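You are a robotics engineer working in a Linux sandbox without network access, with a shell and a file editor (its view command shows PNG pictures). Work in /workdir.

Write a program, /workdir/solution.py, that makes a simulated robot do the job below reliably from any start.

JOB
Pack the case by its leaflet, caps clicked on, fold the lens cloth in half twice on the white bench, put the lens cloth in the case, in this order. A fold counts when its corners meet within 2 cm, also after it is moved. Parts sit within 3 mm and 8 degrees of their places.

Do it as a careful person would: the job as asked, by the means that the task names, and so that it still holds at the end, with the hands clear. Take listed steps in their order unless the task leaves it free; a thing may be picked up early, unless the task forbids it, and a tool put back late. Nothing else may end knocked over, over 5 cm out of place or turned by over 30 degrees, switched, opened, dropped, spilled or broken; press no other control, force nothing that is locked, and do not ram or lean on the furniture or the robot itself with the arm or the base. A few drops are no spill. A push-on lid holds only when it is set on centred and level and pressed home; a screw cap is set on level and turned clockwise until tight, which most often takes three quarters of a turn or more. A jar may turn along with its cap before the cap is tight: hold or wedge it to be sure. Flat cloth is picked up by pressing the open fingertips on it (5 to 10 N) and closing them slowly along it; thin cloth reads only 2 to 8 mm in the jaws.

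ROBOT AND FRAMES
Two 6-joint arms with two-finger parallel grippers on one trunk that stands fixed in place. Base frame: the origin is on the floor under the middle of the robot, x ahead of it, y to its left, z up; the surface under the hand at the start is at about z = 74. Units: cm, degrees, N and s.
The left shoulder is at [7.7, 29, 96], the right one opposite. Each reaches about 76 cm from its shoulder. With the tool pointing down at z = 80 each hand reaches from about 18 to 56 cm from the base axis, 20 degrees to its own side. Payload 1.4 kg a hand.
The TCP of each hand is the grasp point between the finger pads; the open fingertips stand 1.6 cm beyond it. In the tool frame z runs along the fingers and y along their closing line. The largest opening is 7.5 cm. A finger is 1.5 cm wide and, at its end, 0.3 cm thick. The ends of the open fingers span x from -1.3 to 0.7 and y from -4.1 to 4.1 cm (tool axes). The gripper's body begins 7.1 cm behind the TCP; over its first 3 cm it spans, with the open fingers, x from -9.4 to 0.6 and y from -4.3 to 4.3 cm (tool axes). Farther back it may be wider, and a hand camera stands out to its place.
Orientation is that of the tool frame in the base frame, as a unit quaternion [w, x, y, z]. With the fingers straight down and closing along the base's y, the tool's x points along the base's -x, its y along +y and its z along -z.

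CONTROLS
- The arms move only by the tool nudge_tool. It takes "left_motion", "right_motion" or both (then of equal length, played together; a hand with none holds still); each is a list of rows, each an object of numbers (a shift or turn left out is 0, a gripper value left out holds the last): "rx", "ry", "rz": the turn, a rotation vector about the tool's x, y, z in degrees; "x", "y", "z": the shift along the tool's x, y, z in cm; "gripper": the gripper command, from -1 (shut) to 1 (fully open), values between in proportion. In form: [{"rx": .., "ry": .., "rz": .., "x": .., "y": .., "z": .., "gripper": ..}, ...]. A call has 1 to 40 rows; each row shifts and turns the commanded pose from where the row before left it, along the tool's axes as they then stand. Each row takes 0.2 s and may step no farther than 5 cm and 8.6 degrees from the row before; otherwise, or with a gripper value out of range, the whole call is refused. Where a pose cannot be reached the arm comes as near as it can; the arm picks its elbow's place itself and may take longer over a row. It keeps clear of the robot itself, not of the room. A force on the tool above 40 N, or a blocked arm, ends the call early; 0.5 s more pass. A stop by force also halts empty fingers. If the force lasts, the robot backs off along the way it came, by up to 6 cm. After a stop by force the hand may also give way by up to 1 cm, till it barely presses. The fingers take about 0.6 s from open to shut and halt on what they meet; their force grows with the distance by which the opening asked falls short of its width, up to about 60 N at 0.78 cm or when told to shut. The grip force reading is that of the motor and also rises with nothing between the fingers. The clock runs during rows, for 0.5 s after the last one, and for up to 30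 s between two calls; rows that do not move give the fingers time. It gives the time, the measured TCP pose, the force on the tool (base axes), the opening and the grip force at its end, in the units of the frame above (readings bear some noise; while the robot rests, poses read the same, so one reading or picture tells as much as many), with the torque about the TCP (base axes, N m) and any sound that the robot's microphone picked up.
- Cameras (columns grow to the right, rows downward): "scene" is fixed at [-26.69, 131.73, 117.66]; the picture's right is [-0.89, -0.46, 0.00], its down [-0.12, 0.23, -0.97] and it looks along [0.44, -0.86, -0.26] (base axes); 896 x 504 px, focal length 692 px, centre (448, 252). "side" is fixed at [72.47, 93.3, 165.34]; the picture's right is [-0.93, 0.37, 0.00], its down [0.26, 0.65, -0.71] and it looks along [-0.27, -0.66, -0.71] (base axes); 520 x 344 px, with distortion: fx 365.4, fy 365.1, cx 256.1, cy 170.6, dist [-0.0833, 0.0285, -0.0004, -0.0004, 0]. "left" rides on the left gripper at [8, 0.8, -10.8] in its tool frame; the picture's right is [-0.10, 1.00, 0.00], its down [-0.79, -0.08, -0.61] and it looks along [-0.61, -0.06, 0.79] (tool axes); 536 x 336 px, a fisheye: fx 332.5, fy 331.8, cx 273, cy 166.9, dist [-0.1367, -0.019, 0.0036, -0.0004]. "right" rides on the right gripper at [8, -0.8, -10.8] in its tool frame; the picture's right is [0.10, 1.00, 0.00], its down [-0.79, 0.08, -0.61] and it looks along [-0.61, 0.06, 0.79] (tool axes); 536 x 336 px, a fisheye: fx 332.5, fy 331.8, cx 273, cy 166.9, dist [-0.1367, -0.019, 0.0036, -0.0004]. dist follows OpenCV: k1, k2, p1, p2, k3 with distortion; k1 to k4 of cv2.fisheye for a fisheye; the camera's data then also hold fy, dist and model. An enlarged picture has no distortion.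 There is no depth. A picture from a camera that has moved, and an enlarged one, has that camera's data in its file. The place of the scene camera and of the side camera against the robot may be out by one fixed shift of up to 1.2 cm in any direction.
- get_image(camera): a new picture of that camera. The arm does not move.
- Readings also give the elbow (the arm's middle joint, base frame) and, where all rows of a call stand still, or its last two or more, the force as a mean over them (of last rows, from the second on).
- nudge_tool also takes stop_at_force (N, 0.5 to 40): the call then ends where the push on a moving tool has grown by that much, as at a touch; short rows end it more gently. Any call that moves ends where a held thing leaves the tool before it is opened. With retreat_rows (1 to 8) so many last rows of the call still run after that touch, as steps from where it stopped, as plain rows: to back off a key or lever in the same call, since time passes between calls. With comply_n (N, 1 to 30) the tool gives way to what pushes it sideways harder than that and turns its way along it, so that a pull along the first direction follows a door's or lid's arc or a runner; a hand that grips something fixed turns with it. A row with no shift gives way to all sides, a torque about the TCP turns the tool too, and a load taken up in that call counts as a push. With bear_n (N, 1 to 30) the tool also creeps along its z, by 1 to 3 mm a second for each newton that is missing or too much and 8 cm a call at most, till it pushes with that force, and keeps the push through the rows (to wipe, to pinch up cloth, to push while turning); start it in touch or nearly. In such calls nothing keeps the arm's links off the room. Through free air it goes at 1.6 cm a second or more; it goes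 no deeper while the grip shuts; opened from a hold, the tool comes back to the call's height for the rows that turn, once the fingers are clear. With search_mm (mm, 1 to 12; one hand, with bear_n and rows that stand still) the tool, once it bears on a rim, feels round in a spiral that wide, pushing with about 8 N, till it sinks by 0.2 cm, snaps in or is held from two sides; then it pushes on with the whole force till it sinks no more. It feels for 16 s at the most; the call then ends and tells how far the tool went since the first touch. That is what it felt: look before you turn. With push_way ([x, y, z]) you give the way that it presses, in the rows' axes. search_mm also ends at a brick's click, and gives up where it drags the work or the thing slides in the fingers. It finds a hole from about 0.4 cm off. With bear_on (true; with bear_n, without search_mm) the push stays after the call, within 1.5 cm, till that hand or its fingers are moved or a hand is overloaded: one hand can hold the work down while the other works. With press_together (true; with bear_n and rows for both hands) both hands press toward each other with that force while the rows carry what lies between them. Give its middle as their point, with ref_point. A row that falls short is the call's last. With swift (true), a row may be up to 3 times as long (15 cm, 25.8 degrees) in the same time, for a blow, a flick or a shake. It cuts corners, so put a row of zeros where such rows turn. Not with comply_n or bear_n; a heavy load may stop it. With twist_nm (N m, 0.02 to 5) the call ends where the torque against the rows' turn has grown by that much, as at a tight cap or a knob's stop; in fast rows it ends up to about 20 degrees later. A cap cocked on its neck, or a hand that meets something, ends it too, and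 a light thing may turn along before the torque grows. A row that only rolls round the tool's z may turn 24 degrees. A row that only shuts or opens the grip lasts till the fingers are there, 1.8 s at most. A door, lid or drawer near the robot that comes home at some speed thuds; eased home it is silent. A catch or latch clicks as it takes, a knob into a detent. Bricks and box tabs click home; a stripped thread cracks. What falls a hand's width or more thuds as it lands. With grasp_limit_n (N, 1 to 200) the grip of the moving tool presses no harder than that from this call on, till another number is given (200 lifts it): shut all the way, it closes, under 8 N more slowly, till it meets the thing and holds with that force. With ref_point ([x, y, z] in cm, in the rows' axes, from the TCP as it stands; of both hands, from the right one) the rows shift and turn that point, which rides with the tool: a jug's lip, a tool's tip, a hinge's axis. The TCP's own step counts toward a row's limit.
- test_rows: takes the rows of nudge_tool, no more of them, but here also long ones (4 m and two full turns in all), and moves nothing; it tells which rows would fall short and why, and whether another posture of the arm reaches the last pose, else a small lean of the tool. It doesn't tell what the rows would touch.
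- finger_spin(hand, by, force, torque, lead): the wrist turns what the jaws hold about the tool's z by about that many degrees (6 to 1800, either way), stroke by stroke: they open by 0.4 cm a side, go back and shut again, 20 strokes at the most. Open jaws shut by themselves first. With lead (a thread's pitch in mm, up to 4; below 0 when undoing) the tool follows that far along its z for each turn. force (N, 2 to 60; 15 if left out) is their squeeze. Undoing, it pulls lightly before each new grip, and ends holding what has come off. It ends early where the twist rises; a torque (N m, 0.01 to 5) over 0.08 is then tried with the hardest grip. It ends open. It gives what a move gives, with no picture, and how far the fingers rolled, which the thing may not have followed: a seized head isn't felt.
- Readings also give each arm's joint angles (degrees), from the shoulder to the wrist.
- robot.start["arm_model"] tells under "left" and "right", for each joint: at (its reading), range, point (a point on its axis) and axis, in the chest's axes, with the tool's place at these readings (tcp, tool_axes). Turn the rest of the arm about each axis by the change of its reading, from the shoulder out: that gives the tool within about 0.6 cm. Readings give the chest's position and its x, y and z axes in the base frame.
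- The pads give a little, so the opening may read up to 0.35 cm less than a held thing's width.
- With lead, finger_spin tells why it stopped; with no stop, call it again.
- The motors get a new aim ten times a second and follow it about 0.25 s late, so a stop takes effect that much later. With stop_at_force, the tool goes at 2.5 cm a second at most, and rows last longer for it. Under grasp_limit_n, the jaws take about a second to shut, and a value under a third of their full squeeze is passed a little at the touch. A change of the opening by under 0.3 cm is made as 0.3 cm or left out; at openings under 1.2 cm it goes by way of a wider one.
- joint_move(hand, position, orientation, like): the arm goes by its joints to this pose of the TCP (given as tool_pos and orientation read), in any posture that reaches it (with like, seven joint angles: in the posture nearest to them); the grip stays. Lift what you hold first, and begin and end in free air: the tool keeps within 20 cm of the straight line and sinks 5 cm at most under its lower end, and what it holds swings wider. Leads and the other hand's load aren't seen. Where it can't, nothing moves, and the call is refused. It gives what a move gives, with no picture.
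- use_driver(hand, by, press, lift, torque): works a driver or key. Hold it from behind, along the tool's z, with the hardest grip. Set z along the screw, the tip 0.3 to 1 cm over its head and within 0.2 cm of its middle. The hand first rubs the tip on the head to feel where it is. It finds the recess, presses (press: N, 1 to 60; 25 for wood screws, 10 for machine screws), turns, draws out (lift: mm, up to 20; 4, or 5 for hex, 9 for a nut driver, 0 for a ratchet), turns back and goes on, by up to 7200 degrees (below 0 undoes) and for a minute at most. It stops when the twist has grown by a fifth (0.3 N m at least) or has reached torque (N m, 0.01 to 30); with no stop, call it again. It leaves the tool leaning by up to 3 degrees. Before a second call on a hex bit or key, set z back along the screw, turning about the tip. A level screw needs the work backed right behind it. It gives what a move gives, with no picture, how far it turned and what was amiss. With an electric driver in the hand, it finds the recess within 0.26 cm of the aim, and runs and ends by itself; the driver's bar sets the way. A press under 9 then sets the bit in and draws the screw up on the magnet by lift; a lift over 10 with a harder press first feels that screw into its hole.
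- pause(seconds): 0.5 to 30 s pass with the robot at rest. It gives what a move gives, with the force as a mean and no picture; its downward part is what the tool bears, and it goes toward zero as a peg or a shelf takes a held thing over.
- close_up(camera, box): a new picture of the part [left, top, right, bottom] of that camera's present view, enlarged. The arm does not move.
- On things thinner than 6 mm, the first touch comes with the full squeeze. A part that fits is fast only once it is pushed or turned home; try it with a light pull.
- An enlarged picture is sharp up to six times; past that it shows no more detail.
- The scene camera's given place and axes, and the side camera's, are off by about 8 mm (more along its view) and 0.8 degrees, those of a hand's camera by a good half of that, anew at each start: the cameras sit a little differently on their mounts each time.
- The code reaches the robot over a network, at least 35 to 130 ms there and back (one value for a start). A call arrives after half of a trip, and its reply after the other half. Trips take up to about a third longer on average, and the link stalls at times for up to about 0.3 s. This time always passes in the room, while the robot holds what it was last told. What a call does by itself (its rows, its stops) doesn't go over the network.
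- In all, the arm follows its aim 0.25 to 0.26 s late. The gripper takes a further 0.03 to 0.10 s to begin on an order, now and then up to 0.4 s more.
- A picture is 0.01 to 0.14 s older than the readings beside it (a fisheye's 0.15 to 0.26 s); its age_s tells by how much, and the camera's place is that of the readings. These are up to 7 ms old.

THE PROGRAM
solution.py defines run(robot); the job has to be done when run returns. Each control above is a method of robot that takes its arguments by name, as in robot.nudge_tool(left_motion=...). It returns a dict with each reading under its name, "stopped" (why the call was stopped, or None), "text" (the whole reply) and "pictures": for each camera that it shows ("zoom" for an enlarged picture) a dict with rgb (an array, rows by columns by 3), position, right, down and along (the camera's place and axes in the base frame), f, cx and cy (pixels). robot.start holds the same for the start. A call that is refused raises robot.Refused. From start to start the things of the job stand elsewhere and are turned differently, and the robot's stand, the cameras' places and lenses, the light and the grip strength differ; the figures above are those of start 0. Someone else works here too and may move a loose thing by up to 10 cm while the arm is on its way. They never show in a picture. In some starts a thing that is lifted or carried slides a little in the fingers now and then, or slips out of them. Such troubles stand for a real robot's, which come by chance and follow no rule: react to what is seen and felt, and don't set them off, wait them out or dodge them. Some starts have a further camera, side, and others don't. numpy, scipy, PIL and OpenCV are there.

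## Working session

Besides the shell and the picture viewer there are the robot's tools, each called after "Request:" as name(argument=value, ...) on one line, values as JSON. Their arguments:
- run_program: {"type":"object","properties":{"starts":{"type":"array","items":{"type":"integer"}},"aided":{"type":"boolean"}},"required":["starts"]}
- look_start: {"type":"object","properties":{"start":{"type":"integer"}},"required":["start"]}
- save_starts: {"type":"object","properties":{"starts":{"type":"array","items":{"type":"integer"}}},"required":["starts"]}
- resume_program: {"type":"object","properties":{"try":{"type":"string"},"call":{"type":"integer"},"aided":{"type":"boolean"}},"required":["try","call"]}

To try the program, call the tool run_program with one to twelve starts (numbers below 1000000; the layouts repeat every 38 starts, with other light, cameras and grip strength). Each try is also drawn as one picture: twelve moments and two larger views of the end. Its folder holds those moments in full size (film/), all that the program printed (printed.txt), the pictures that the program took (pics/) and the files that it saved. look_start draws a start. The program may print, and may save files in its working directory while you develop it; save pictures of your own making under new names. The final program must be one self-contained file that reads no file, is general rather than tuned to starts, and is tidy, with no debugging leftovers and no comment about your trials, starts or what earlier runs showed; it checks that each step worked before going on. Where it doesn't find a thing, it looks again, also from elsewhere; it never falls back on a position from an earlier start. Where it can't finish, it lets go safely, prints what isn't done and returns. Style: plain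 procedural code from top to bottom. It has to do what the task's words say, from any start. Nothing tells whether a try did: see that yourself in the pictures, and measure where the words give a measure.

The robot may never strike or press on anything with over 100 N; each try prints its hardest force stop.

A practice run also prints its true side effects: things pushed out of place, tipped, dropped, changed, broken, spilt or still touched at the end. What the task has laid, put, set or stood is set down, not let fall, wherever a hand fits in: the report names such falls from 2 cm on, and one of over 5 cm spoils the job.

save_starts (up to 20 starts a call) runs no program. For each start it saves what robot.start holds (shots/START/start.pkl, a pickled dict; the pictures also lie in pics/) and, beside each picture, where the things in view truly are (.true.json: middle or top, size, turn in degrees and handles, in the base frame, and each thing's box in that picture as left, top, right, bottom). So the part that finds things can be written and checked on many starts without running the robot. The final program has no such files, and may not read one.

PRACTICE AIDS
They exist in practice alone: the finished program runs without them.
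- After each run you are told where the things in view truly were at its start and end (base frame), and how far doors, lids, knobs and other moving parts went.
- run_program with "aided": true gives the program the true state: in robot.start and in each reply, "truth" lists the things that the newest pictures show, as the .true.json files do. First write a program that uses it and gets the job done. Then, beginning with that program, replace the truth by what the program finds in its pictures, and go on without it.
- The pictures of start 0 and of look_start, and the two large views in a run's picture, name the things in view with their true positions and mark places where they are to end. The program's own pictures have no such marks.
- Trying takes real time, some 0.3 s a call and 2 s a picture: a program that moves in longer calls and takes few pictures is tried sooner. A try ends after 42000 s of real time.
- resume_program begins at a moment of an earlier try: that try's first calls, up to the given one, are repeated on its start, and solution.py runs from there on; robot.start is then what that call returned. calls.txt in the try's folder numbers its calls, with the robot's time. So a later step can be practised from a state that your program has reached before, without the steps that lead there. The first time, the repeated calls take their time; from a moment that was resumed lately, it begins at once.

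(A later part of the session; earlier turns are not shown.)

```bash
cd /workdir/dev; cat p1.py p3.py p7.py
```

```text
"""Packs the lens care kit by its leaflet, folds the lens cloth twice and lays it in the case.

Lengths are in cm and angles in degrees. Poses are 4 x 4 matrices in the base frame.
"""
import cv2
import numpy as np
from scipy.spatial import ConvexHull
from scipy.spatial.transform import Rotation

BENCH = 74.0
SIDE = {'left': 1.0, 'right': -1.0}
LIMITS = np.array([[-148, 173], [-88, 118], [2, 175], [-88, 88], [2, 178], [-118, 118]], float)
UPPER_ARM, FOREARM, ELBOW_BEND = 26.4, np.hypot(24.5, 6.0), np.arctan2(24.5, 6.0)
FULL_OPEN = 7.5

# Colours are relative to the white of the bench.
COLOUR = {
    'blue': (.23, .39, .63), 'foam': (.3, .3, .33), 'black': (.27, .27, .28), 'glass': (.53, .53, .56),
    'silver': (1.08, 1.08, 1.09), 'pink': (1.11, .96, .95), 'tan': (.7, .53, .36), 'bristle': (.33, .3, .28),
    'red': (.8, .25, .23), 'mint': (.7, .88, .75), 'white': (1.15, 1.15, 1.14), 'teal': (.34, .72, .82),
    'green': (.32, .66, .41), 'yellow': (1.02, .84, .2), 'cloth': (1.05, .92, .48)}

# Outline of each round part from its foot up: (height, radius, colour of the band that ends here).
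PROFILE = {
    'loupe': [(0, 2.1, ''), (1.42, 2.1, 'black'), (1.42, 1.78, 'black'), (3.59, 1.78, 'black'), (3.59, 1.28, 'black'),
              (3.2, 1.28, 'black'), (3.2, 0, 'glass')],
    'tin': [(0, 2.21, ''), (.09, 2.3, 'silver'), (2.37, 2.3, 'silver'), (2.37, 2.04, 'silver'), (3.03, 2.04, 'silver'),
            (3.2, 1.81, 'silver'), (3.2, 0, 'pink')],
    'blower': [(0, 1.8, ''), (.1, 1.89, 'red'), (1.6, 1.89, 'red'), (2.6, 2.24, 'red'), (4.3, 2.24, 'red'),
               (6.2, .8, 'red'), (6.2, .57, 'red'), (9.2, .24, 'black'), (9.2, 0, 'black')],
    'brush': [(0, 1, ''), (.08, 1.07, 'tan'), (4.22, 1.07, 'tan'), (4.22, .94, 'tan'), (5.26, .94, 'silver'),
              (6.88, 1.16, 'bristle'), (7.58, .63, 'bristle'), (7.58, 0, 'bristle')],
    'cleaner': [(0, 1.64, ''), (.06, 1.7, 'teal'), (1.82, 1.7, 'teal'), (4.82, 1.7, 'white'), (5.84, 1.7, 'teal'),
                (6.04, 1.49, 'teal'), (6.04, 1.09, 'teal'), (7.04, 1.09, 'white'), (7.04, .6, 'white'),
                (8.15, .6, 'white'), (8.15, 0, 'white')],
    'swab tube': [(0, 1.28, ''), (5.92, 1.28, 'mint'), (5.92, 1.05, 'mint'), (6.67, 1.05, 'mint'), (6.86, .78, 'mint'),
                  (6.86, 0, 'white')],
    'tin cap': [(0, 2.31, ''), (.09, 2.4, 'yellow'), (1.05, 2.4, 'yellow'), (1.14, 2.31, 'yellow'), (1.14, 0, 'yellow')],
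    'swab cap': [(0, 1.33, ''), (.06, 1.39, 'green'), (1.24, 1.39, 'green'), (1.34, 1.29, 'green'), (1.34, 0, 'green')],
    'cleaner cap': [(0, 1.35, ''), (.1, 1.45, 'white'), (2.46, 1.45, 'white'), (2.54, 1.37, 'white'), (2.54, 0, 'white')]}
SHAPE = {name: np.array([p[:2] for p in outline], float) for name, outline in PROFILE.items()}

# The case, in its own frame: the origin is under its middle and the pockets lie toward +y.
CASE_HALF, CASE_RIM, DIVIDER, FOAM_TOP, CASE_FLOOR = np.array([9.7, 16.1]), 2.22, 2.42, 1.76, .42
FOAM_MIDDLE, FOAM_HALF = np.array([0, 9.49]), np.array([9.34, 6.24])
BAY_MIDDLE, BAY_HALF = np.array([0, -6.4]), np.array([9.3, 9.3])
POCKET = {'loupe': (-6.2, 6.4, 2.15), 'tin': (-6.2, 12.6, 2.35), 'blower': (0, 6.4, 1.95),
          'brush': (0, 12.6, 1.15), 'cleaner': (6.2, 6.4, 1.76), 'swab tube': (6.2, 12.6, 1.35)}

W = {}      # the robot, its latest readings and all that is known about the scene


class Trouble(Exception):
    """A step could not be done."""


# ---------------------------------------------------------------- geometry and arm model

def rot(v):
    return cv2.Rodrigues(np.radians(np.asarray(v, float)))[0]


def pose(R, p):
    T = np.eye(4)
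    T[:3, :3], T[:3, 3] = R, p
    return T


def shift(x=0.0, y=0.0, z=0.0):
    return pose(np.eye(3), [x, y, z])


def twist(v):
    """The pose of a six-vector: shift, then rotation vector."""
    return pose(rot(v[3:]), v[:3])


def inv(T):
    return pose(T[:3, :3].T, -T[:3, :3].T @ T[:3, 3])


def between(A, B):
    """The six-vector that leads from pose A to pose B, in A's axes."""
    D = inv(A) @ B
    return np.r_[D[:3, 3], Rotation.from_matrix(D[:3, :3]).as_rotvec(degrees=True)]


def apply(T, points):
    return np.asarray(points, float) @ T[:3, :3].T + T[:3, 3]


def norm(v):
    return np.linalg.norm(v, axis=-1)


def unit(v):
    return v / (norm(v)[..., None] + 1e-12)


def tool(p, yaw=0.0, pitch=0.0):
    """Fingers down at p, leaning forward by pitch and turned about the vertical by yaw."""
    return pose(rot([0, 0, yaw]) @ rot([0, 180 - pitch, 0]), p)


def chain(hand, q):
    """The tool's pose, and a point and the direction of each joint axis, at joint angles q."""
    s = SIDE[hand]
    points = np.array([[6, 30 * s, 92], [8, 30 * s, 96], [8, 30 * s, 122.4], [32.5, 30 * s, 128.4],
                       [39.9, 30 * s, 128.4], [43.4, 30 * s, 128.4]])
    axes = np.array([[0, 0, -s], [0, 1, 0], [0, 1, 0], [0, 1, 0], [0, 0, s], [-s, 0, 0]])
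    T, moved_points, moved_axes = np.eye(4), [], []
    for p, a, angle in zip(points, axes, q - np.array([0, 0, 90, 0, 90, 0])):
        moved_points.append(apply(T, p))
        moved_axes.append(T[:3, :3] @ a)
        R = rot(a * angle)
        T = T @ pose(R, p - R @ p)
    return T @ tool([56.53, 30 * s, 124.0], 0, 90), np.array(moved_points), np.array(moved_axes)


def forward(hand, q):
    return chain(hand, q)[0]


def joints_for(hand, T):
    """Joint angles for one pose or an array of poses; the elbow is past straight where the arm is too short."""
    s = SIDE[hand]
    x, z, p = T[..., :3, 0], T[..., :3, 2], T[..., :3, 3]
    wrist = p - 16.63 * z - 4.4 * x - [6, 30 * s, 96]
    azimuth = np.arctan2(wrist[..., 1], wrist[..., 0])
    c, n = np.cos(azimuth), np.sin(azimuth)
    z_out, z_side = z[..., 0] * c + z[..., 1] * n, z[..., 1] * c - z[..., 0] * n
    x_out, x_side = x[..., 0] * c + x[..., 1] * n, x[..., 1] * c - x[..., 0] * n
    dip = np.arctan2(-z[..., 2], z_out)
    dip = np.where(dip < -np.pi / 2, dip + 2 * np.pi, dip)
    swing = np.arcsin(np.clip(z_side, -1, 1))
    r = np.hypot(wrist[..., 0], wrist[..., 1]) - 2 - 7.4 * np.cos(dip)
    h = wrist[..., 2] + 7.4 * np.sin(dip)
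    k = (r * r + h * h - UPPER_ARM ** 2 - FOREARM ** 2) / (2 * UPPER_ARM * FOREARM)
    bend = np.arccos(np.clip(k, -1, 1))
    shoulder = np.arctan2(r, h) - np.arctan2(FOREARM * np.sin(bend), UPPER_ARM + FOREARM * np.cos(bend))
    elbow = bend - ELBOW_BEND
    roll = np.arctan2(np.cos(swing) * x_side - np.sin(swing) * (x_out * np.cos(dip) - x[..., 2] * np.sin(dip)),
                      -x_out * np.sin(dip) - x[..., 2] * np.cos(dip))
    return np.degrees(np.stack([-s * azimuth, shoulder, elbow + np.pi / 2 - 3 * np.maximum(k - 1, 0),
                                dip - shoulder - elbow, np.pi / 2 + s * swing, -s * roll], -1))


def joint_room(hand, T):
    """How many degrees the nearest joint stays from its limit or the elbow from straight."""
    q = np.array([joints_for(hand, T), joints_for(hand, shift(*-W['drift'][hand]) @ T) - W['offset'][hand]])
    return np.minimum(np.minimum(q - LIMITS[:, 0], LIMITS[:, 1] - q).min(-1), (q[..., 2] - 17) / 2).min(0)


def jacobian(hand, q, T):
    """Shift and turn of the frame T, in its own axes, for one degree of each joint."""
    _, points, axes = chain(hand, q)
    return np.vstack([(np.radians(np.cross(axes, T[:3, 3] - points)) @ T[:3, :3]).T, (axes @ T[:3, :3]).T])


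def read_pose(hand):
    w, x, y, z = W['reply'][hand + '_orientation']
    return pose(Rotation.from_quat([x, y, z, w]).as_matrix(), W['reply'][hand + '_tool_pos'])


def read_joints(hand):
    return joints_for(hand, read_pose(hand))


def steering(hand, q):
    """Degrees of each joint for one cm of the tool along each base axis."""
    return np.linalg.inv(jacobian(hand, q, shift(*forward(hand, q)[:3, 3])))[:, :3]


def joint_error(hand, steer):
    """By how much the joints differ from their readings: fixed offsets, and a bounded drift of the tool."""
    drift = steer @ W['drift'][hand]
    return W['offset'][hand] + drift / max(1, abs(drift).max() / 10)


def tool_now(hand):
    """Where the tool really is, by the calibration."""
    q = read_joints(hand)
    return forward(hand, q + joint_error(hand, steering(hand, q)))


def opening(hand):
    return W['reply'][hand + '_width']


# ---------------------------------------------------------------- moving the arms

SLACK = np.array([.15, .9, .3, .45, .45, .4])       # degrees by which each joint trails its command
STIFFNESS = np.array([1.4, 1.4, 1.4, .175, .175, .175])     # N m per degree


def call(tool_name, **arguments):
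    W['reply'] = getattr(W['robot'], tool_name)(**arguments)
    W['heard'] += ' '.join(line for line in W['reply']['text'].split('\n') if line.startswith('heard'))
    return W['reply']


def path_to(A, B, step=3.0, turn=6.0, least=1):
    """Poses along the straight way from A to B, without A."""
    v = between(A, B)
    n = max(least, int(np.ceil(max(norm(v[:3]) / step, norm(v[3:]) / turn))))
    return [A @ twist(v * k / n) for k in range(1, n + 1)]


def paths_to(starts, ends, step=3.0, turn=6.0):
    """Straight ways for each hand in ends, all with the same number of poses."""
    n = max(len(path_to(starts[hand], T, step, turn)) for hand, T in ends.items())
    return {hand: path_to(starts[hand], T, step, turn, n) for hand, T in ends.items()}


def send(angles, widths=None, **how):
    """Commands each hand through its list of joint angles; tells whether all rows ran."""
    poses, grips = {hand: [W['command'][hand]] for hand in angles}, []
    for i, row in enumerate(zip(*angles.values())):
        ways = paths_to({hand: way[-1] for hand, way in poses.items()},
                        {hand: forward(hand, q) for hand, q in zip(angles, row)}, 4.9, 8.4)
        for hand, way in ways.items():
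            poses[hand] += way
        grips += [{} if widths is None else {'gripper': float(min(2 * widths[i] / FULL_OPEN - 1, 1))}] * len(way)
    for i in range(0, len(grips), 40):
        rows = {hand + '_motion': [dict(zip(('x', 'y', 'z', 'rx', 'ry', 'rz'), map(float, between(A, B))), **grip)
                                   for A, B, grip in zip(way[i:], way[i + 1:], grips[i:i + 40])]
                for hand, way in poses.items()}
        reply = call('nudge_tool', **rows, **how, grasp_limit_n=max(W['squeeze'][hand] for hand in angles))
        for hand, way in poses.items():
            W['command'][hand] = way[:i + 41][-1]
            if reply['stopped'] or how or 'out of reach' in reply['text']:
                anchor(hand, read_pose(hand))
        if reply['stopped']:
            return False
    return True


def learn_sag(hand, before):
    """Updates the middle of each joint's dead band from a move in free air that began at these angles."""
    q, sag = read_joints(hand), W['sag'][hand]
    lag = joints_for(hand, W['command'][hand]) - q
    found = np.where(abs(q - before) > .12, lag - SLACK * np.sign(q - before), np.clip(sag, lag - SLACK, lag + SLACK))
    W['sag'][hand] = np.clip(sag + .3 * (found - sag), -1.5, 1.5)


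def motor_angles(hand, T):
    """What the joints read when the tool really is at the pose, or as near to it as they go."""
    low, high = LIMITS[:, 0] + [1, 1, 16, 1, 1, 1], LIMITS[:, 1] - 1
    q = real = np.clip(joints_for(hand, T), low, high)
    for _ in range(4):
        q = np.clip(real - joint_error(hand, steering(hand, q)), low, high)
    return q


def anchor(hand, command):
    """Commands a pose by the joints, after which the commanded pose is known exactly."""
    call('joint_move', hand=hand, position=command[:3, 3].tolist(),
         orientation=np.roll(Rotation.from_matrix(command[:3, :3]).as_quat(), 1).tolist())
    W['command'][hand] = command


def follow(ways, width=None, **how):
    """Runs each hand along its list of poses, each joint's command leading by its dead band."""
    angles = {}
    for hand, poses in ways.items():
        q = np.array([read_joints(hand)] + [motor_angles(hand, T) for T in poses])
        angles[hand] = q[1:] + W['sag'][hand] + SLACK * np.tanh(np.diff(q, axis=0) / .05)
    return send(angles, None if width is None else [width] * len(poses), **how)


def glide(hand, T, step=3.0, width=None):
    return follow({hand: path_to(tool_now(hand), T, step, 2.5 * step)}, width)


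def set_fingers(hand, widths):
    """Runs the fingers through the widths while the arm's command stays."""
    return send({hand: [joints_for(hand, W['command'][hand])] * len(widths)}, widths)


def miss_of(hand, goal, grip):
    """Shift and turn (base axes) still needed to bring the frame grip, which rides on the tool, to the goal."""
    now = tool_now(hand) @ grip
    v = between(now, goal)
    return np.r_[now[:3, :3] @ v[:3], now[:3, :3] @ v[3:]]


def settle(hand, goal, grip=np.eye(4), within=(.1, .1, .2, 1.5, 1.5, 3), tries=8):
    """Brings the frame grip to the goal although the joints stick and slip, by moving few of them at a time."""
    extra = np.zeros(6)
    for _ in range(tries):
        miss = miss_of(hand, goal, grip) / within
        if max(norm(miss[:2]), *abs(miss[2:])) < 1:
            return True
        q = read_joints(hand)
        now = tool_now(hand)
        J = jacobian(hand, joints_for(hand, now), shift(*(now @ grip)[:3, 3])) / np.array(within)[:, None]
        options = []
        for subset in range(1, 64):
            moving = np.array([subset >> i & 1 for i in range(6)], bool)
            K = J * moving
            step = np.linalg.solve(K.T @ K + .05 * np.eye(6), K.T @ miss)
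            step = np.sign(step) * np.maximum(abs(step), np.minimum(SLACK, .3))
            options.append((((miss - K @ step) ** 2).sum() + ((K * np.minimum(SLACK, .3) / 2) ** 2).sum(), step))
        step = min(options, key=lambda option: option[0])[1]
        if not send({hand: [q + step + W['sag'][hand] + np.sign(step) * (SLACK + extra)]}):
            return False
        learn_sag(hand, q)
        stuck = (step != 0) & ((read_joints(hand) - q) * np.sign(step) < .12)
        extra = np.where(stuck, np.minimum(extra + .1, .6), 0)
    return False


# ---------------------------------------------------------------- keeping clear

def hand_points(width):
    """Points on the outside of the fingers, the palm, the wrist and the camera, in the tool frame."""
    points = []
    for z in (1.6, 1, .3, -.5, -1.5, -2.8, -4.2, -5.6, -7.1):
        front, thick = -.9 + .98 * (z - 1.6), .35 + .22 * (1.6 - z)
        points += [(x, s * (width / 2 + y), z) for x in np.linspace(front, .7, 2 + int((.7 - front) / 1.3))
                   for y in (0, thick) for s in (1, -1)]
    points += [(x, y, z) for x in np.linspace(-9.4, .7, 6) for y in np.linspace(-4.5, 4.5, 7) for z in (-7.1, -10.1)]
    points += [(-4.4 + r * np.cos(t), r * np.sin(t), z) for r, z in ((3.2, -13), (4.5, -16), (4.5, -20), (4.5, -24))
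               for t in np.arange(12) * np.pi / 6]
    points += [(x, y, z) for x in (2.5, 4.5, 6.5, 8.3, 10.2) for y in (-2.3, -.8, .8, 2.3) for z in (-10.2, -13)]
    return np.array(points)


def part_points(name):
    return np.vstack([ring_points(0, 0, z, r, 1)[:, :3] for z, r in SHAPE[name] if r > 0])


def obstacles(points, skip=()):
    """For each of the blocks and discs that the scene is made of: how far beside it the points lie, and its top."""
    def beside(xy, middle, half):
        return np.maximum(abs(xy[..., 0] - middle[0]) - half[0], abs(xy[..., 1] - middle[1]) - half[1])

    yield beside(points, (0, 0), (17, 45)), 85.5                        # the robot's own beam and shoulders
    yield np.hypot(points[..., 0] - 6.5, abs(points[..., 1]) - 30) - 5.5, 140.0
    for name, T in W['scene'].items():
        if name == 'case':
            local = apply(inv(T), points)
            edge = beside(local, (0, 0), CASE_HALF)
            yield edge, BENCH + FOAM_TOP
            yield abs(edge + .18) - .18, BENCH + CASE_RIM
            yield beside(local, (0, 3.08), (CASE_HALF[0], .18)), BENCH + DIVIDER
            for front, top in ((13, 4), (14.5, 8), (16, 13), (18, 28)):     # the leaflet leans back behind the case
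                yield beside(local, (front + 20, 3), (20, 28)), BENCH + top
        elif name not in skip:
            outline = np.vstack([SHAPE[name], (SHAPE[name][1:] + SHAPE[name][:-1]) / 2])
            if T[2, 2] > .95:
                distance = norm(points[..., :2] - T[:2, 3])
                for z, r in outline:
                    if ((outline >= (z, r)).all(1)).sum() == 1:
                        yield distance - r, T[2, 3] + z
            else:
                for z, r in outline:
                    middle = apply(T, [0, 0, z])
                    yield norm(points[..., :2] - middle[:2]) - r, middle[2] + r * norm(T[:2, 2])


def floor_under(points, margin, skip=()):
    """The height of the highest thing within the margin of each point, seen from above."""
    height = np.full(points.shape[:-1], BENCH)
    for distance, top in obstacles(points, skip):
        height[(distance < margin) & (height < top)] = top
    return height


def floor_map(margin, skip=()):
    return floor_under(grid_points(*[np.arange(-100, 100, .4)] * 2), margin, skip).reshape(500, 500)


def on_map(heights, points):
    return heights[tuple(np.clip(points[..., i] * 2.5 + 250.5, 0, 499).astype(int) for i in (0, 1))]


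def crowding(clouds, skip=()):
    """For each cloud of points a cost that grows as it nears things; about 1 where it all but touches one."""
    cost = np.exp((BENCH - clouds[..., 2].min(-1)) / .3)
    for distance, top in obstacles(clouds, skip):
        cost += np.exp(np.minimum(-np.maximum(distance, clouds[..., 2] - top).min(-1) / .3, 9))
    return cost


def placed_points(poses, points):
    return np.einsum('nij,kj->nki', poses[:, :3, :3], points) + poses[:, None, :3, 3]


def heading(T):
    """Yaw and pitch of a tool pose."""
    yaw = np.degrees(np.arctan2(-T[0, 1], T[1, 1]))
    along = rot([0, 0, -yaw]) @ T[:3, 2]
    return np.array([yaw, np.degrees(np.arctan2(along[0], -along[2]))])


def route(hand, A, B, width, load=()):
    """Poses from A to B along the lowest and shortest curve that clears everything, or None.

    load is a held thing's name and points on it, in the tool frame.
    """
    points = np.vstack([hand_points(width), *load[1:]])
    qa, qb = joints_for(hand, A), joints_for(hand, B)
    t = np.linspace(0, 1, 20 + int(max(norm(B[:2, 3] - A[:2, 3]), norm(qb - qa) / 4)))[:, None]
    poses = np.array([forward(hand, q) for q in qa + t * (qb - qa)])
    cloud = placed_points(poses, points) - poses[:, None, :3, 3]
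    pulls = np.array([(0, 0)] + [(r * np.cos(a), r * np.sin(a)) for r in (10, 24) for a in np.arange(8) * np.pi / 4])
    ways = (A[:2, 3] + t * t * (3 - 2 * t) * (B[:2, 3] - A[:2, 3]) + 3 * t * (1 - t) ** 2 * pulls[:, None, None]
            + 3 * t * t * (1 - t) * pulls[:, None]).reshape(-1, len(t), 2)
    run = np.cumsum(norm(np.diff(ways, axis=1, prepend=ways[:, :1])), 1)
    swept = ways[:, :, None] + cloud[..., :2]
    poses, options = np.tile(poses, (len(ways), 1, 1, 1)), []
    for margin, penalty in ((1.5, 0), (.9, 4), (.4, 10)):
        need = (on_map(floor_map(margin, load[:1]), swept) + margin - cloud[..., 2]).max(-1)
        need = np.maximum(need, min(A[2, 3], B[2, 3]))
        need[:, [0, -1]] = np.maximum(need[:, [0, -1]], [A[2, 3], B[2, 3]])
        heights = (need[:, None] - np.maximum(abs(run[..., None] - run[:, None]) - 1.2, 0)).max(-1)
        poses[..., :3, 3] = np.dstack([ways, heights])
        room = joint_room(hand, poses).min(1)
        cost = (penalty + .12 * run[:, -1] + heights.max(1) / 2 + heights.mean(1) / 2 + np.maximum(4 - room, 0) / 2
                + np.where(room > -2, 0, np.inf))
        options.append((cost.min(), poses[cost.argmin()].copy()))
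        if cost.min() < heights.min() + 12:
            break
    cost, poses = min(options, key=lambda option: option[0])
    if np.isinf(cost):
        return None
    poses = np.array([A] + path_to(A, poses[0], .5) + list(poses) + path_to(poses[-1], B, .5))
    rows = np.cumsum(np.maximum(norm(np.diff(poses[:, :3, 3], axis=0)) / (2 if load else 3),
                                abs(np.diff(joints_for(hand, poses), axis=0)).max(1) / 7))
    return list(poses[1:][np.diff(np.floor(rows), prepend=0) > 0]) + [B]


def travel(hand, T, width=None, load=()):
    poses = route(hand, tool_now(hand), T, max(opening(hand), width or 0), load)
    if poses is None:
        raise Trouble('there is no free way for the %s hand' % hand)
    if not follow({hand: poses}, width):
        raise Trouble('the %s hand met something on its way' % hand)


def park(hand):
    travel(hand, tool([24, 46 * SIDE[hand], 100], 35 * SIDE[hand], 0))


# ---------------------------------------------------------------- seeing the cloth

CELL = .25
MAP_X, MAP_Y = np.arange(10, 95, CELL), np.arange(-55, 75, CELL)


def direction(angle):
    return np.stack([np.cos(np.radians(angle)), np.sin(np.radians(angle))], -1)


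def bearing(v):
    return np.degrees(np.arctan2(v[1], v[0]))


def top_view(views, z=BENCH + .15):
    """The bench seen from above, put together from the views, and where any of them shows it."""
    places = grid_points(MAP_X, MAP_Y, z)
    total, sight = np.zeros((len(places), 3)), np.zeros(len(places))
    for view in views:
        pixels, eye = project(view, places), view['camera'][:3, 3] - places
        weight = usable(view, pixels) * (30 * eye[:, 2] / norm(eye) ** 2) ** 6
        total += sample(view['image'], pixels) * weight[:, None]
        sight += weight
    return (total / (sight[:, None] + 1e-12)).reshape(len(MAP_X), len(MAP_Y), 3), sight.reshape(len(MAP_X), -1) > .003


def yellowness(colours):
    """1 for the cloth and 0 for the bench, in light and in shade."""
    red, green, blue = np.moveaxis(colours, -1, 0)
    return np.clip((1 - blue / (green + 1e-3)) / .55, 0, 1) * (green > .7 * red) * (red > .95 * green) * (red > .25)


def find_front(views):
    """The x at which the bench begins."""
    image, seen = top_view(views, BENCH)
    pale = (image.min(2) > .55) & (image.min(2) > .8 * image.max(2)) | (yellowness(image) > .5)
    span = abs(MAP_Y - W['scene']['case'][1, 3] - 10) < 40
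    off = ((seen & ~pale)[:, span].sum(1) >= .7 * seen[:, span].sum(1))
    nearest = min(T[0, 3] for T in W['scene'].values())
    return MAP_X[off & (MAP_X < nearest)].max(initial=17) + 1


def cloth_outline(views):
    """Points around the largest yellow patch, and the share of them that border on something seen."""
    image, seen = top_view(views)
    yellow = (seen & (yellowness(image) > .5)).astype(np.uint8)
    contours = cv2.findContours(cv2.morphologyEx(yellow, cv2.MORPH_OPEN, np.ones((3, 3))), cv2.RETR_EXTERNAL,
                                cv2.CHAIN_APPROX_NONE)[0]
    if not contours:
        return np.zeros((0, 2)), 0
    columns, rows = max(contours, key=cv2.contourArea)[:, 0].T
    return np.c_[MAP_X[rows], MAP_Y[columns]], cv2.erode(seen.astype(np.uint8), np.ones((5, 5)))[rows, columns].mean()


def rectangle(outline, line=90):
    """The smallest rectangle around the points: middle, the axis nearest to the line, width along it, and length."""
    (x, y), sizes, angle = cv2.minAreaRect(outline.astype(np.float32))
    k = round((line - angle) / 90)
    return np.array([x, y]), angle + 90 * k, sizes[k % 2] - .5, sizes[1 - k % 2] - .5


def spots(piece, ahead, across):
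    """Points of a rectangle, by shares of its half length and half width."""
    middle, line, width, length = piece
    return (middle + np.multiply.outer(ahead, direction(line - 90)) * length / 2
            + np.multiply.outer(across, direction(line)) * width / 2)


def see_cloth(hand, piece):
    """Looks at the cloth, which is thought to be this rectangle, till all of its outline is seen."""
    views, need = [], np.ones(8)
    targets = np.c_[spots(piece, [-1, -1, -1, 0, 1, 1, 1, 0], [-1, 0, 1, 1, 1, 0, -1, -1]), np.full(8, BENCH)]
    for _ in range(4):
        _, T, worth = best_view([hand], targets, need)
        use(hand)
        travel(hand, T, FULL_OPEN)
        views.append(look(hand))
        need = need * (1 - .8 * worth)
        outline, whole = cloth_outline(views)
        if whole > .99:
            break
    return outline, views


def see_edge(view, start, along, inward):
    """How far inward of the stretch from start to start + along the view shows an edge of the cloth, or None."""
    across = np.arange(-3, 3.01, .05)
    places = start + np.linspace(0, 1, 15)[:, None, None] * along + across[:, None] * inward
    pixels = project(view, np.dstack([places, np.full(places.shape[:2], BENCH + .15)]))
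    yellow, seen = yellowness(sample(view['image'], pixels)), usable(view, pixels)
    steps = np.where(seen[:, 12:] & seen[:, :-12], yellow[:, 12:] - yellow[:, :-12], 0)
    found = [np.average(across[6:-6], weights=np.maximum(s - .7 * s.max(), 0)) for s in steps if s.max() > .5]
    return np.median(found) if len(found) > 3 else None


def see_layers(view, tips, outward):
    """How far inward of the fingertips lie the edges of the lower and of the upper layer; infinite for one not seen."""
    across, along = np.arange(-2.5, 2.5, .025), np.linspace(-1.3, 1.3, 14)
    places = tips[:2] + along[:, None, None] * direction(outward + 90) - across[:, None] * direction(outward)
    colours = cv2.blur(sample(view['image'], project(view, np.dstack([places, np.full(places.shape[:2], tips[2])]))), (3, 3))
    yellow = yellowness(colours)
    lower = np.median(across[3:-3][(yellow[:, 6:] - yellow[:, :-6]).argmax(1)])
    light = colours[..., :2].mean(2)
    dark = (1 - light[:, 5:-5] / np.minimum(light[:, 10:], light[:, :-10])) * (across[5:-5] > lower + .2)
    found = across[5:-5][dark.argmax(1)]
    agreed = (abs(found - np.median(found)) < .2) & (dark.max(1) > .03)
    return lower, np.median(found) if agreed.mean() > .6 else np.inf


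def see_corner(view, place, course, depth):
    """The middle of the cloth at the depth behind its corner, which is near the place and points along the course.

    None if the corner is not in plain sight.
    """
    ahead, aside = np.arange(-4, 4 + depth, .05), np.arange(-3 - depth, 3.01 + depth, .05)
    places = place + ahead[:, None, None] * direction(course) + aside[:, None] * direction(course + 90)
    pixels = project(view, np.dstack([places, np.full(places.shape[:2], BENCH + .15 + depth / 5)]))
    seen = usable(view, pixels)
    yellow = (yellowness(sample(view['image'], pixels)) > .5) & seen
    row = np.flatnonzero(yellow.sum(1) > 8).max(initial=0)
    if not 20 * depth < row < len(ahead) - 10 or yellow[row, [0, -1]].any():
        return None
    if not seen[norm(places - places[row, yellow[row]].mean(0)) < .8].all():
        return None
    row -= round(20 * depth)
    return places[row, yellow[row]].mean(0) if yellow[row].any() else None
```

```bash
cd /workdir/dev; cat x26.py x27.py x28.py x22.py y3.py y2.py y0.py cx.py rx.py dbg.py fs.py b.sh mk.sh
```

```text
def run(robot):
    begin(robot)
    try:
        views=survey();o,whole=cloth_outline(views);W['front']=find_front(views)
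        W['floor']=floor_map(1.5);P=rectangle(o)
        for attempt in range(4):
            o,views=see_cloth('left',P);P=rectangle(o)
            if attempt==3 or not bring_near(P): break
        dump();log('FLAT call',len(CALLS),P)
        true_cloth('flat');end,line=plan_strip(P);FR.update(u=direction(line+180),v=direction(line+90),k=1)
        Q=packet(fold(P,FOLDS[0],end,line),'strip');dump();log('STRIP call',len(CALLS),Q)
        FR.update(u=direction(0),v=direction(90),k=2)
        Q=packet(fold(Q,FOLDS[1],*plan_packet(Q)),'packet');dump();log('PACKET call',len(CALLS),Q)
    except Exception: log(traceback.format_exc());print('FAILED',traceback.format_exc()[-100:])
    dump();pickle.dump(TR,open('tr.pkl','wb'))
def run(robot):
    L=open('/workdir/dev/queue.txt').read().strip().split('\n');open('/workdir/dev/queue.txt','w').write('\n'.join(L[1:]+L[:1]))
    run,*opt=L[0].split();log('again',L[0]);up,deep,outw,gape=map(float,opt)
    try:
        resume(robot,run);W['floor']=floor_map(1.5);FR.update(u=direction(0),v=direction(90),k=2)
        goal=eval([l for l in open(f'/workdir/runs/{run}/log.txt') if l.startswith('fold [')][-1].split(']')[0][5:].replace('[ ','[').replace('  ',' ').replace('  ',' ').strip().replace(' ',',')+']')
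        left, right = fingertips('left'), fingertips('right');out=unit((right-left)*[1,1,0]);at=np.r_[right[:2],79.5]
        def pic(t): uv(t);scenepic(t,at,half=(85,50))
        follow(paths_to({h:tool_now(h) for h in SIDE},{h:shift(z=BENCH+up-fingertips(h)[2])@tool_now(h) for h in SIDE},1));pic('tent')
        T=tool_now('right');set_fingers('right',np.linspace(1.3,gape,6));pic('open')
        glide('right',shift(*(outw*out-[0,0,deep]))@T,.7);pic('down')
        set_fingers('right',np.r_[np.arange(gape,1.25,-.5),0,0]);pic('shut');log(opening('right'))
        left, right = fingertips('left'), fingertips('right');span=norm((left-right)[:2])-.3;dz=right[2]-left[2]
        leans=dict(right=np.array([0,35,0.]),left=np.array([0,25,0.]));rolled = {hand: (0, leans[hand][1], FOLDS[1][hand][2]) for hand in SIDE}
        moves = [(np.r_[(left + right)[:2] / 2, BENCH+15.5], bearing(left - right))]
        for k, (point, line) in enumerate(moves + [(point, 90) for point in way_points(goal, 90, -1, LAY)[0]]):
            move_line(point, line, span, *((leans,) if k < 2 else (rolled,) if k < 5 else (rolled, STRICT)))
            note('step%d' % (point[2] - BENCH))
        unpinch(SIDE, 3.5, 0);note('rel');park('right');W['active']='left'
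        packet((np.array(goal)+[4.8,0],180,14,14),'packet')
    except Exception: log(traceback.format_exc());print('FAILED',traceback.format_exc()[-100:])
def run(robot):
    L=open('/workdir/dev/queue.txt').read().strip().split('\n');open('/workdir/dev/queue.txt','w').write('\n'.join(L[1:]+L[:1]))
    run,*opt=L[0].split();log('again',L[0])
    try:
        resume(robot,run);W['floor']=floor_map(1.5);W['active']='left'
        for o in opt: exec(o)
        Q=eval([l for l in open(f'/workdir/runs/{run}/log.txt') if l.startswith('STRIP')][0].split(' ',3)[3].replace('array','np.array'))
        FR.update(u=direction(0),v=direction(90),k=2)
        Q=packet(fold(Q,FOLDS[1],*plan_packet(Q)),'packet');dump();log('PACKET call',len(CALLS),Q)
    except Exception: log(traceback.format_exc());print('FAILED',traceback.format_exc()[-100:])
    dump();pickle.dump(TR,open('tr.pkl','wb'))
def run(robot):
    begin(robot)
    try:
        views=survey();o,whole=cloth_outline(views);W['front']=find_front(views)
        for name in ORDER:
            if MOCK: W['scene'][name]=goal_of(name)
            else: pack(name)
        dump();log('PACKED call',len(CALLS))
        W['floor']=floor_map(1.5);P=rectangle(o)
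        for attempt in range(4):
            o,views=see_cloth('left',P);P=rectangle(o)
            if attempt==3 or not bring_near(P): break
        true_cloth('flat');end,line=plan_strip(P);FR.update(u=direction(line+180),v=direction(line+90))
        Q=packet(fold(P,dict(left=1.2,right=1.2),end,line,1),'strip');dump();log('STRIP call',len(CALLS),Q)
        FR.update(u=direction(0),v=direction(90),second=1)
        Q=packet(fold(Q,dict(left=.6,right=1.2),*plan_packet(Q),-1),'packet');dump();log('PACKET call',len(CALLS),Q)
        FR['follow']=1
        Q=stow(Q,Q[1]+45);packet(Q,'bay','right');true_cloth('end');park('right')
    except Exception: log(traceback.format_exc());print('FAILED',traceback.format_exc()[-100:])
    dump()
TR={}
def lean_of(h,line=0):
    e=Rotation.from_matrix(tool_now(h)[:3,:3]).as_euler('ZXY',degrees=True);return np.array([(e[0]-line+90)%180-90,(180-e[2]+180)%360-180,e[1]]).round()
def note(tag):
    if type(tag)==tuple:
        if tag[0] in('fold','drag','aim','hem') or tag[0]=='pair' and tag[1]>6: log(*tag)
        if tag[0]=='gap': FR['gap']=tag[1]
        if tag[0]=='pair': FR['least']=min(FR.get('least',99),FR['gap'])
    elif tag in('landed','raised'):
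        n=len(VIEWS)
        for h in SIDE:
            v=look(h);z=close_look(v,fingertips(h),5.5)
            if FR['k']==2 and tag=='raised': save(tag+h[0],(z['image']*z['white']).clip(0,255).astype(np.uint8)[...,::-1])
        c=TR[FR['k'],tag]=true_cloth()
        for w in VIEWS[n:]: w.update(tag=(FR['k'],tag),truth=c,tips={h:tool_now(h) for h in SIDE})
        dump();log(tag,len(CALLS))
    elif tag in('pinched','step15','step16','step1','rel','nipped','left'):
        c=TR[FR['k'],tag]=uv(tag)
        if c is None: return
        if tag=='step1': log('   leans',lean_of('left',bearing(FR['v'])-90 if FR['k']==1 else 90),lean_of('right',bearing(FR['v'])-90 if FR['k']==1 else 90),'least gap',round(FR.pop('least'),1))
        if tag in('step15','step16') and FR['k']==2: scenepic('hang',fingertips('right')-[0,-3,6],half=(55,55))
        if tag in('step15','step16'): log('   hang',(c[:,2]-(fingertips('left')[2]+fingertips('right')[2])/2).round(1))
        if tag=='rel':
            u,v=c[:,:2]@FR['u'],c[:,:2]@FR['v'];d=norm(c[:,None]-c[None])
            print('fold',FR['k'],'gap %.1f %.1f shear %.1f %.1f'%(v[0]-v[3],v[1]-v[2],u[0]-u[3],u[1]-u[2]) if FR['k']==1 else 'u %s v %s max %.1f'%((u-u.mean()).round(1),(v-v.mean()).round(1),d.max()))
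FR={};H=['right'];V={};MOCK=os.getcwd().startswith('/tmp/mock')
def uv(tag,pic=False):
    r=true_cloth()
    if r is None: log(tag,'no truth');return
    c=r[:,:2]-r[:,:2].mean(0);d=norm(r[:,None]-r[None]);u=FR['u'];v=FR['v']
    if FR.get('follow'): u=unit(fingertips(W['active'])[:2]-r[:,:2].mean(0));v=np.array([-u[1],u[0]]);tag+=' %4d'%bearing(u)
    if pic: scenepic(tag,r.mean(0)+[0,0,5 if r[:,2].mean()>76 else 2],half=(90,80))
    log(f'{tag:12s} u',(c@u).round(1),'v',(c@v).round(1),'z',(r[:,2]-74).round(1),'max',d.max().round(1) if d.max()<15 else np.array([d[0,3],d[1,2]]).round(1),'w',opening('left'),opening('right'),len(CALLS));return r
def note(tag):
    if type(tag)==tuple:
        if tag[0] in('fold','drag','cost') or tag[0]=='pair' and tag[1]>6: log(*tag)
    elif 'u' in FR:
        if tag in('pinched','step15','rel','nipped','dragged','left'): uv(tag)
        if tag=='pinched' and FR.get('second'): zoom('E',7,0,'left')
        if tag=='nipped': zoom('O',8,0,W['active'])
def vary(downs): return downs
def packet(P,tag,hand='left'):
    o,views=see_cloth(hand,P);Q=rectangle(o,P[1]);topdump(tag,views,o)
    return P if MOCK else Q
def note(tag): pass
FR={};H=['left']
def uv(tag,pic=False):
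    r=true_cloth();c=r[:,:2]-FR['o'];d=norm(r[:,None]-r[None])
    if pic: scenepic(tag,(r.mean(0)+fingertips(H[0]))/2)
    t=fingertips(H[0]);log(f'{tag:8s} u',(c@FR['u']).round(1),'v',(c@FR['v']).round(1),'z',(r[:,2]-74).round(1),'max',d.max().round(1),'w',opening(H[0]),'tip',np.r_[(t[:2]-FR['o'])@np.c_[FR['u'],FR['v']],t[2]-74].round(1));return r
def scenepic(tag,at,cam=None,half=(110,95)):
    cam=cam or ('side' if 'side' in W['robot'].start.get('pictures',{}) and 0 else 'scene')
    p=W['robot'].get_image(camera=cam)['pictures'][cam];e=at-p['position'];u=p['cx']+p['f']*(e@p['right'])/(e@p['along']);v=p['cy']+p['f']*(e@p['down'])/(e@p['along']);h,w=p['rgb'].shape[:2];a,b=half;u=int(np.clip(u,a,w-a));v=int(np.clip(v,b,h-b))
    save(tag,W['robot'].close_up(camera=cam,box=[u-a,v-b,u+a,v+b])['pictures']['zoom']['rgb'][...,::-1])
def zoom(tag,r=7,back=2,hand=None):
    hand=hand or H[0];v=look(hand);z=close_look(v,apply(tool_now(hand),[back,0,1.0]),r);save(tag,(z['image']*z['white']).clip(0,255).astype(np.uint8)[...,::-1])
def touch(hand,down,force):
    glide(hand,shift(z=1.2)@down,1.5);settle(hand,shift(z=1.2)@down,within=(.2,.2,.4,.7,.7,3));glide(hand,shift(z=-.2)@down,.4);bear_down(hand,force);W['squeeze'][hand]=200
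def sweep(hand,C,widths,offsets):
    return send({hand:[joints_for(hand,shift(*o)@C) for o in offsets]},widths)
import glob
START=int(os.getcwd().split('start')[-1]) if 'start' in os.getcwd() else 0
def save(tag,im): cv2.imwrite(f'z{len(glob.glob("z*.png")):02d}_{tag}.png',im)
def true_cloth(tag=None,pic=False):
    r=W['robot'].get_image(camera='scene');t=[t for t in r.get('truth',[]) if t['name']=='lens cloth']
    if not t: return None
    c=np.array(t[0]['own_corners'])
    if tag: log(tag,c.round(1).tolist(),'open',t[0]['lies_open'],'top',t[0]['top_z'],'gaps',np.array([norm(c[i]-c[i-1]) for i in range(4)]).round(1))
    if pic:
        p=r['pictures']['scene'];e=np.r_[c.mean(0)[:2],79]-p['position'];u=p['cx']+p['f']*(e@p['right'])/(e@p['along']);v=p['cy']+p['f']*(e@p['down'])/(e@p['along']);u=int(np.clip(u,130,766));v=int(np.clip(v,80,424))
        save(tag,W['robot'].close_up(camera='scene',box=[u-130,v-80,u+130,v+80])['pictures']['zoom']['rgb'][...,::-1])
    return c
def shot(tag,hand):
    v=look(hand);save(tag+hand[0],(v['image']*v['white']).clip(0,255).astype(np.uint8)[:,60:480,::-1]);return v
def topdump(tag,views,outline):
    im,seen=top_view(views);im=(im[...,::-1]*190).clip(0,255).astype(np.uint8);c=outline.mean(0);i,j=int((c[0]-10)/CELL),int((c[1]+55)/CELL)
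    im=np.pad(im,((90,90),(90,90),(0,0)))[i+20:i+160,j+20:j+160][::-1,::-1];save(tag,cv2.resize(im,None,fx=2,fy=2))
    R=rectangle(outline);log(tag,'rect',R[0],np.array(R[1:]),len(views))
def spread(tag,pic=False):
    c=true_cloth(None if not pic else tag,pic);d=norm(c[:,None]-c[None]);log('  ',tag,'adj',np.array([d[i,i-1] for i in range(4)]).round(1),'diag',round(d[0,2],1),round(d[1,3],1),'mean',c.mean(0).round(1));return c
def resume(robot,run):
    begin(robot);_,S,_=pickle.load(open(f'/workdir/runs/{run}/d.pkl','rb'));W.update(S);W['front']=W['scene']['case'][0,3]-28.3
    for h in SIDE: anchor(h,read_pose(h))
    for h in SIDE:
        W['open view'][h]=look(h)
def state(tag,hands=SIDE,pic=False):
    true_cloth(tag,pic);log('   tips',*[fingertips(h) for h in hands],*[opening(h) for h in hands],*[np.array(W['reply'][h+'_wrist_force']) for h in hands])


import pickle,os,time,traceback,inspect,sys
np.set_printoptions(precision=2,suppress=True,linewidth=180)
LOG=open('log.txt','w');VIEWS=[];CALLS=[]
def log(*a): print(*a,file=LOG,flush=True)
def begin(robot):
    W.update({'robot':robot,'reply':robot.start,'scene':{},'offset':{h:np.zeros(6) for h in SIDE},'drift':{h:np.zeros(3) for h in SIDE},'mount':{h:np.eye(4) for h in SIDE},'command':{},'sag':{h:np.zeros(6) for h in SIDE},'squeeze':{h:200 for h in SIDE},'heard':'','last view':{},'open view':{},'active':None})
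def pack_view(v):
    v={k:a for k,a in v.items() if k not in('free','hulls')};v['image']=cv2.imencode('.png',(v['image']*v['white']).round().astype(np.uint8))[1];return v
def who(k=2): return sys._getframe(k).f_code.co_name
_make_view=make_view
def make_view(*a):
    v=_make_view(*a);v['id']=len(VIEWS);v['scene']=dict(W['scene']);v['n']=len(CALLS);VIEWS.append(pack_view(v));CALLS.append(None);return v
_call=call
def call(tool_name,**a):
    r=_call(tool_name,**a);CALLS.append({k:v for k,v in r.items() if k not in('pictures','truth')})
    extra=[l for l in r['text'].split('\n') if l.strip() and not l.startswith(('left_','right_','chest','time_s','left joints allow','right joints allow','stops so far'))]
    if r['stopped'] or extra: log('   !',len(CALLS),r['stopped'],' '.join(extra)[:200])
    return r
_fit=fit
def fit(views,name,guess,spread,reaches):
    r=_fit(views,name,guess,spread,reaches)
    if who() not in('see_case','align','find_parts'): log(f'   fit v{views[0].get("id")} {name} {r[1]:.2f} {r[2]}',between(guess,r[0]),who(3 if who()=='see_part' else 2))
    return r
_settle=settle
def settle(hand,goal,grip=np.eye(4),*a,**k):
    n=len(CALLS);ok=_settle(hand,goal,grip,*a,**k);log('   settle',ok,len(CALLS)-n,miss_of(hand,goal,grip));return ok
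_plan_move=plan_move
def plan_move(name,goal):
    r=_plan_move(name,goal);log(len(CALLS),W['reply']['time_s'],'PLAN',name,r[0],'pitch',heading(r[1])[1].round(),'z',r[1][2,3].round(1),r[2],r[3],'' if r[4] is goal else r[4][:3,3]);return r
_see_held=see_held
def see_held(hand,name,grip,goal_from):
    g,goal=_see_held(hand,name,grip,goal_from);P=tool_now(hand)@g;log('   held-goal',P[:3,3]-goal[:3,3],'tilt',np.degrees(P[:2,2]),np.degrees(goal[:2,2]),who());return g,goal
_rise_over=rise_over
def rise_over(hand,*a):
    r=_rise_over(hand,*a);log('   rise',round(r,2),'w',opening(hand),W['reply'][hand+'_gripper_force']);return r
def dump():
    pickle.dump((VIEWS,{k:W[k] for k in W if k in('scene','offset','mount','drift','cloth','edge')},CALLS),open('d.pkl','wb'))
import sys,glob,re
for d in sorted(glob.glob(f'/workdir/runs/{sys.argv[1]}_start*'),key=lambda s:int(s.split('start')[-1])):
    out=[]
    for l in open(d+'/log.txt'):
        l=l.strip();r=lambda s:re.sub(r'\s+',' ',re.sub(r'(\d\.\d\d)\d+',r'\1',s))
        if l.startswith('aim') and 'None' in l.split('] [')[0][:40] and l.count('None')>1: out.append(r(l))
        elif l.startswith('hem'): out.append(r(l))
        elif l.startswith('pinched'): out.append('P'+r(l.split('max')[1]))
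        elif l.startswith(('hang','leans')): out.append(r(l).replace('least gap','g'))
        elif l.startswith('STRIP'): out.append('\n     '+r(l)[:14])
        elif l.startswith(('!','<run','again','check')): out.append(r(l)[:90])
    print(d.split('start')[-1],' | '.join(out))
#!/bin/bash
cd /workdir/dev; ./mk.sh p1.py p2.py p3.py p4.py p5.py p6.py p7.py p8.py dbg.py cx.py rx.py y0.py y2.py "$@"
#!/bin/bash
cd /workdir/dev; cat "$@" > /workdir/solution.py; python3 -m py_compile /workdir/solution.py
```

```bash
cd /workdir/dev; cat x25.py; echo ------; cat x21.py; echo ------; cat x20.py; echo -----; cat x19.py; ls ../runs | awk -F_ '{print $1}' | uniq -c | tail -32 | tr '\n' ' '
```

```text
def note(tag): pass
ALL=LEANS.copy()
def lean_of(h,line=0):
    e=Rotation.from_matrix(tool_now(h)[:3,:3]).as_euler('ZXY',degrees=True);return np.array([e[0]-line,(180-e[2]+180)%360-180,e[1]]).round()
def gaps(tag):
    c=true_cloth();v=c[:,:2]@direction(90);u=c[:,0];l,r=fingertips('left'),fingertips('right')
    log(tag,'gap %.1f %.1f shear %.1f %.1f'%(v[0]-v[3],v[1]-v[2],u[0]-u[3],u[1]-u[2]),'len',(v-[l[1],r[1],r[1],l[1]]).round(1),'out',(u-[l[0],r[0],r[0],l[0]]).round(1),'tipz %.1f %.1f span %.1f'%(l[2]-74,r[2]-74,norm(l-r)),lean_of('left'),lean_of('right'))
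def run(robot):
    global LEANS
    try:
        resume(robot,'048_start23');W['floor']=floor_map(1.5);goal=np.array([45.25,15.18])
        left, right = fingertips('left'), fingertips('right');span=norm(left-right)-.3;log(span,robot.start['pictures'].keys())
        leans=dict(right=np.array([0,35,0.]),left=np.array([0,15,0.]))
        move_line((left + right) / 2 + [0, 0, 15.5], bearing(left - right), span, leans)
        for roll,end in ((None,1.2),(45,.6)):
            LEANS=ALL;way=LAY.copy();way[-1,1]=end;pts=way_points(goal,0,1,way)[0]
            if roll: move_line(np.r_[pts[2,:2],BENCH+17],0,span,leans)
            for k,p in enumerate(pts):
                if k>=3 and roll: LEANS=ALL[ALL[:,2]==roll]
                move_line(p,0,span,leans)
                gaps('  roll %s end %.1f k %d'%(roll,end,k))
                if k>=3: scenepic('%s_%d'%(roll,k),np.r_[p[:2]+[0,5],78],half=(110,60))
                if k==5: zoom('L',8,0,'left');zoom('R',8,0,'right')
    except Exception: log(traceback.format_exc());print('FAILED',traceback.format_exc()[-100:])
------
def run(robot):
    begin(robot);_,S,_=pickle.load(open(f'/workdir/runs/037_start23/d.pkl','rb'));W.update(S)
    for h in SIDE: anchor(h,read_pose(h))
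    h='left';H[0]=h;W['floor']=floor_map(1.5);W['active']='left'
    try:
        yaw=-46;u=direction(yaw);FR.update(u=u,v=direction(yaw+90));r=uv('packet');p=fingertips(h)[:2]
        for k in range(2):
            for d,z in ((0,3),(3,8),(7,14),(10,19.5)): glide(h,leaning(np.r_[p-d*u,BENCH+z],yaw,(0,20,0))[0],1.2)
            uv('up');scenepic('up',fingertips(h)-[0,0,9],half=(90,80))
            for d,z in ((17,19.5),(15,16),(11,11),(5,5.5),(0,1)): glide(h,leaning(np.r_[p-d*u,BENCH+z],yaw,(0,20,0))[0],1.2)
            uv('laid');scenepic('rel',np.array([45,19,75.]),half=(60,40))
        unpinch([h],4,0);uv('rel');true_cloth('rel');scenepic('rel',np.array([45,19,75.]),half=(60,40));packet((np.array([45,19.]),90,14,14),'top')
    except Exception: log(traceback.format_exc());print('FAILED',traceback.format_exc()[-100:])
------
def run(robot):
    resume(robot,'037_start23');h='left';H[0]=h;W['floor']=floor_map(1.5);W['active']='left';use(h)
    try:
        yaw=-46;u=direction(yaw);FR.update(u=u,v=direction(yaw+90));r=uv('packet');O=np.array([52.2,11.4])
        for k,(inset,width,force,pitch) in enumerate(((2.5,6,5,20),)):
            place=O-inset*u
            down=leaning(np.r_[place,BENCH],yaw,(0,pitch,0))[0]
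            travel(h,shift(z=7)@down,width)
            touch(h,down,force);zoom('touch',6,0,h)
            set_all_fingers([h],np.arange(width,2.5,-.35));zoom('half',6,0,h)
            set_all_fingers([h],np.r_[np.arange(2.3,1.2,-.35),0,0]);press(h,TIP,0);uv('shut');zoom('shut',6,0,h);log('call',len(CALLS))
            glide(h,shift(z=3)@tool_now(h),1);uv('low');scenepic('low',np.array([46,19,76.]),half=(60,40))
            p=place.copy()
            for y in np.r_[np.full(3,yaw),np.arange(yaw,90,7.5),np.full(12,90)]:
                p=p+direction(y)*1.0;glide(h,leaning(np.r_[p,BENCH+3],min(y,70),(0,25,0))[0],1.2)
                if y in(-16,14,44,74): FR.update(u=direction(y),v=direction(y+90));uv('drag%d'%y)
            FR.update(u=direction(90),v=direction(180));uv('dragged');scenepic('low',fingertips(h)+[0,-8,0],half=(70,50))
            glide(h,shift(y=2,z=-2.3)@tool_now(h),1);unpinch([h],4,0);uv('rel');true_cloth('rel');scenepic('rel',fingertips(h)+[0,-8,-5],half=(70,50));packet((p+[0,-6],45,14,14),'top')
    except Exception: log(traceback.format_exc());print('FAILED',traceback.format_exc()[-100:])
-----
def run(robot):
    resume(robot,'037_start23');h='left';H[0]=h;W['floor']=floor_map(1.5);W['active']='left';use(h)
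    try:
        yaw=-48;u=direction(yaw);FR.update(u=u,v=direction(yaw+90));r=uv('packet')
        for k,(inset,width,force,pitch) in enumerate(((2.3,6,5,15),(2.3,6,5,15))):
            c=true_cloth()[:,:2].mean(0);place=c+inset*u
            down=leaning(np.r_[place,BENCH],yaw,(0,pitch,0))[0]
            travel(h,shift(z=7)@down,width)
            touch(h,down,force);zoom('touch',6,0,h)
            set_all_fingers([h],np.arange(width,2.5,-.35));zoom('half',6,0,h)
            set_all_fingers([h],np.r_[np.arange(2.3,1.2,-.35),0,0]);press(h,TIP,0);uv('shut');zoom('shut',6,0,h)
            glide(h,shift(*(8*u),20)@tool_now(h),1.5);uv('up');scenepic('up',fingertips(h)-[0,0,9],half=(90,80))
            end=np.array([39.,25.])
            for d,z in ((18,19),(16,16),(11,11),(5,5),(0,1)): glide(h,leaning(np.r_[end+d*u,BENCH+z],yaw,(0,pitch+(15 if d>8 else 0),0))[0],1.2)
            uv('laid');unpinch([h],4,0);uv('rel');true_cloth('rel');scenepic('rel',np.array([45,19,75.]),half=(60,40));packet((np.array([45,19.]),90,14,14),'top')
    except Exception: log(traceback.format_exc());print('FAILED',traceback.format_exc()[-100:])
      1 031       6 032      10 033       1 034       1 035       1 036       6 037       1 038       1 039       1 040       1 041       1 042       1 043       5 044       7 045       4 046       6 047       8 048       1 049       1 050       1 051       1 052       1 053       7 054       1 055       7 056       1 057       1 058       1 059       1 060       1 061       1 062 
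```

```bash
cd /workdir/runs; for r in 03[0-9]* 04[5-9]* 050* 051*; do echo "$r: $(ls $r/z*.png 2>/dev/null | sed 's/.*z[0-9]*_//;s/.png//' | tr '\n' ' ' | cut -c1-110)"; done | awk -F_ '!s[$1]++'
```

```text
030_start23: pinched 6 pl up up ul mid laid ll 
031_start23: rel up rel up rel up rel up rel up rel up laid 
032_start11: look strip there packet there laid end 
033_start11: strip there packet before regrasp before end 
034_start4: 6 4.8 3.4 2 1.3 0 up2 up4 up10 
035_start4: touch 4 2.5 1.3 shut up turn back back laid rel rel 
036_start4: shut 14 top 21.5 laid laid open away 
037_start11: 
038_start23: touch half E O step19 packet 
039_start23: packet 
045_start11: strip E packet 
046_start11: 
047_start23: lay25 down strip 
048_start11: strip packet 
049_start14: closed s z3 s z10 s 
050_start14: f4.2 z f3.5 z f2.8 z f2.1 z f1.4 z f0.0 z f0.0 z 
051_start23: 
```

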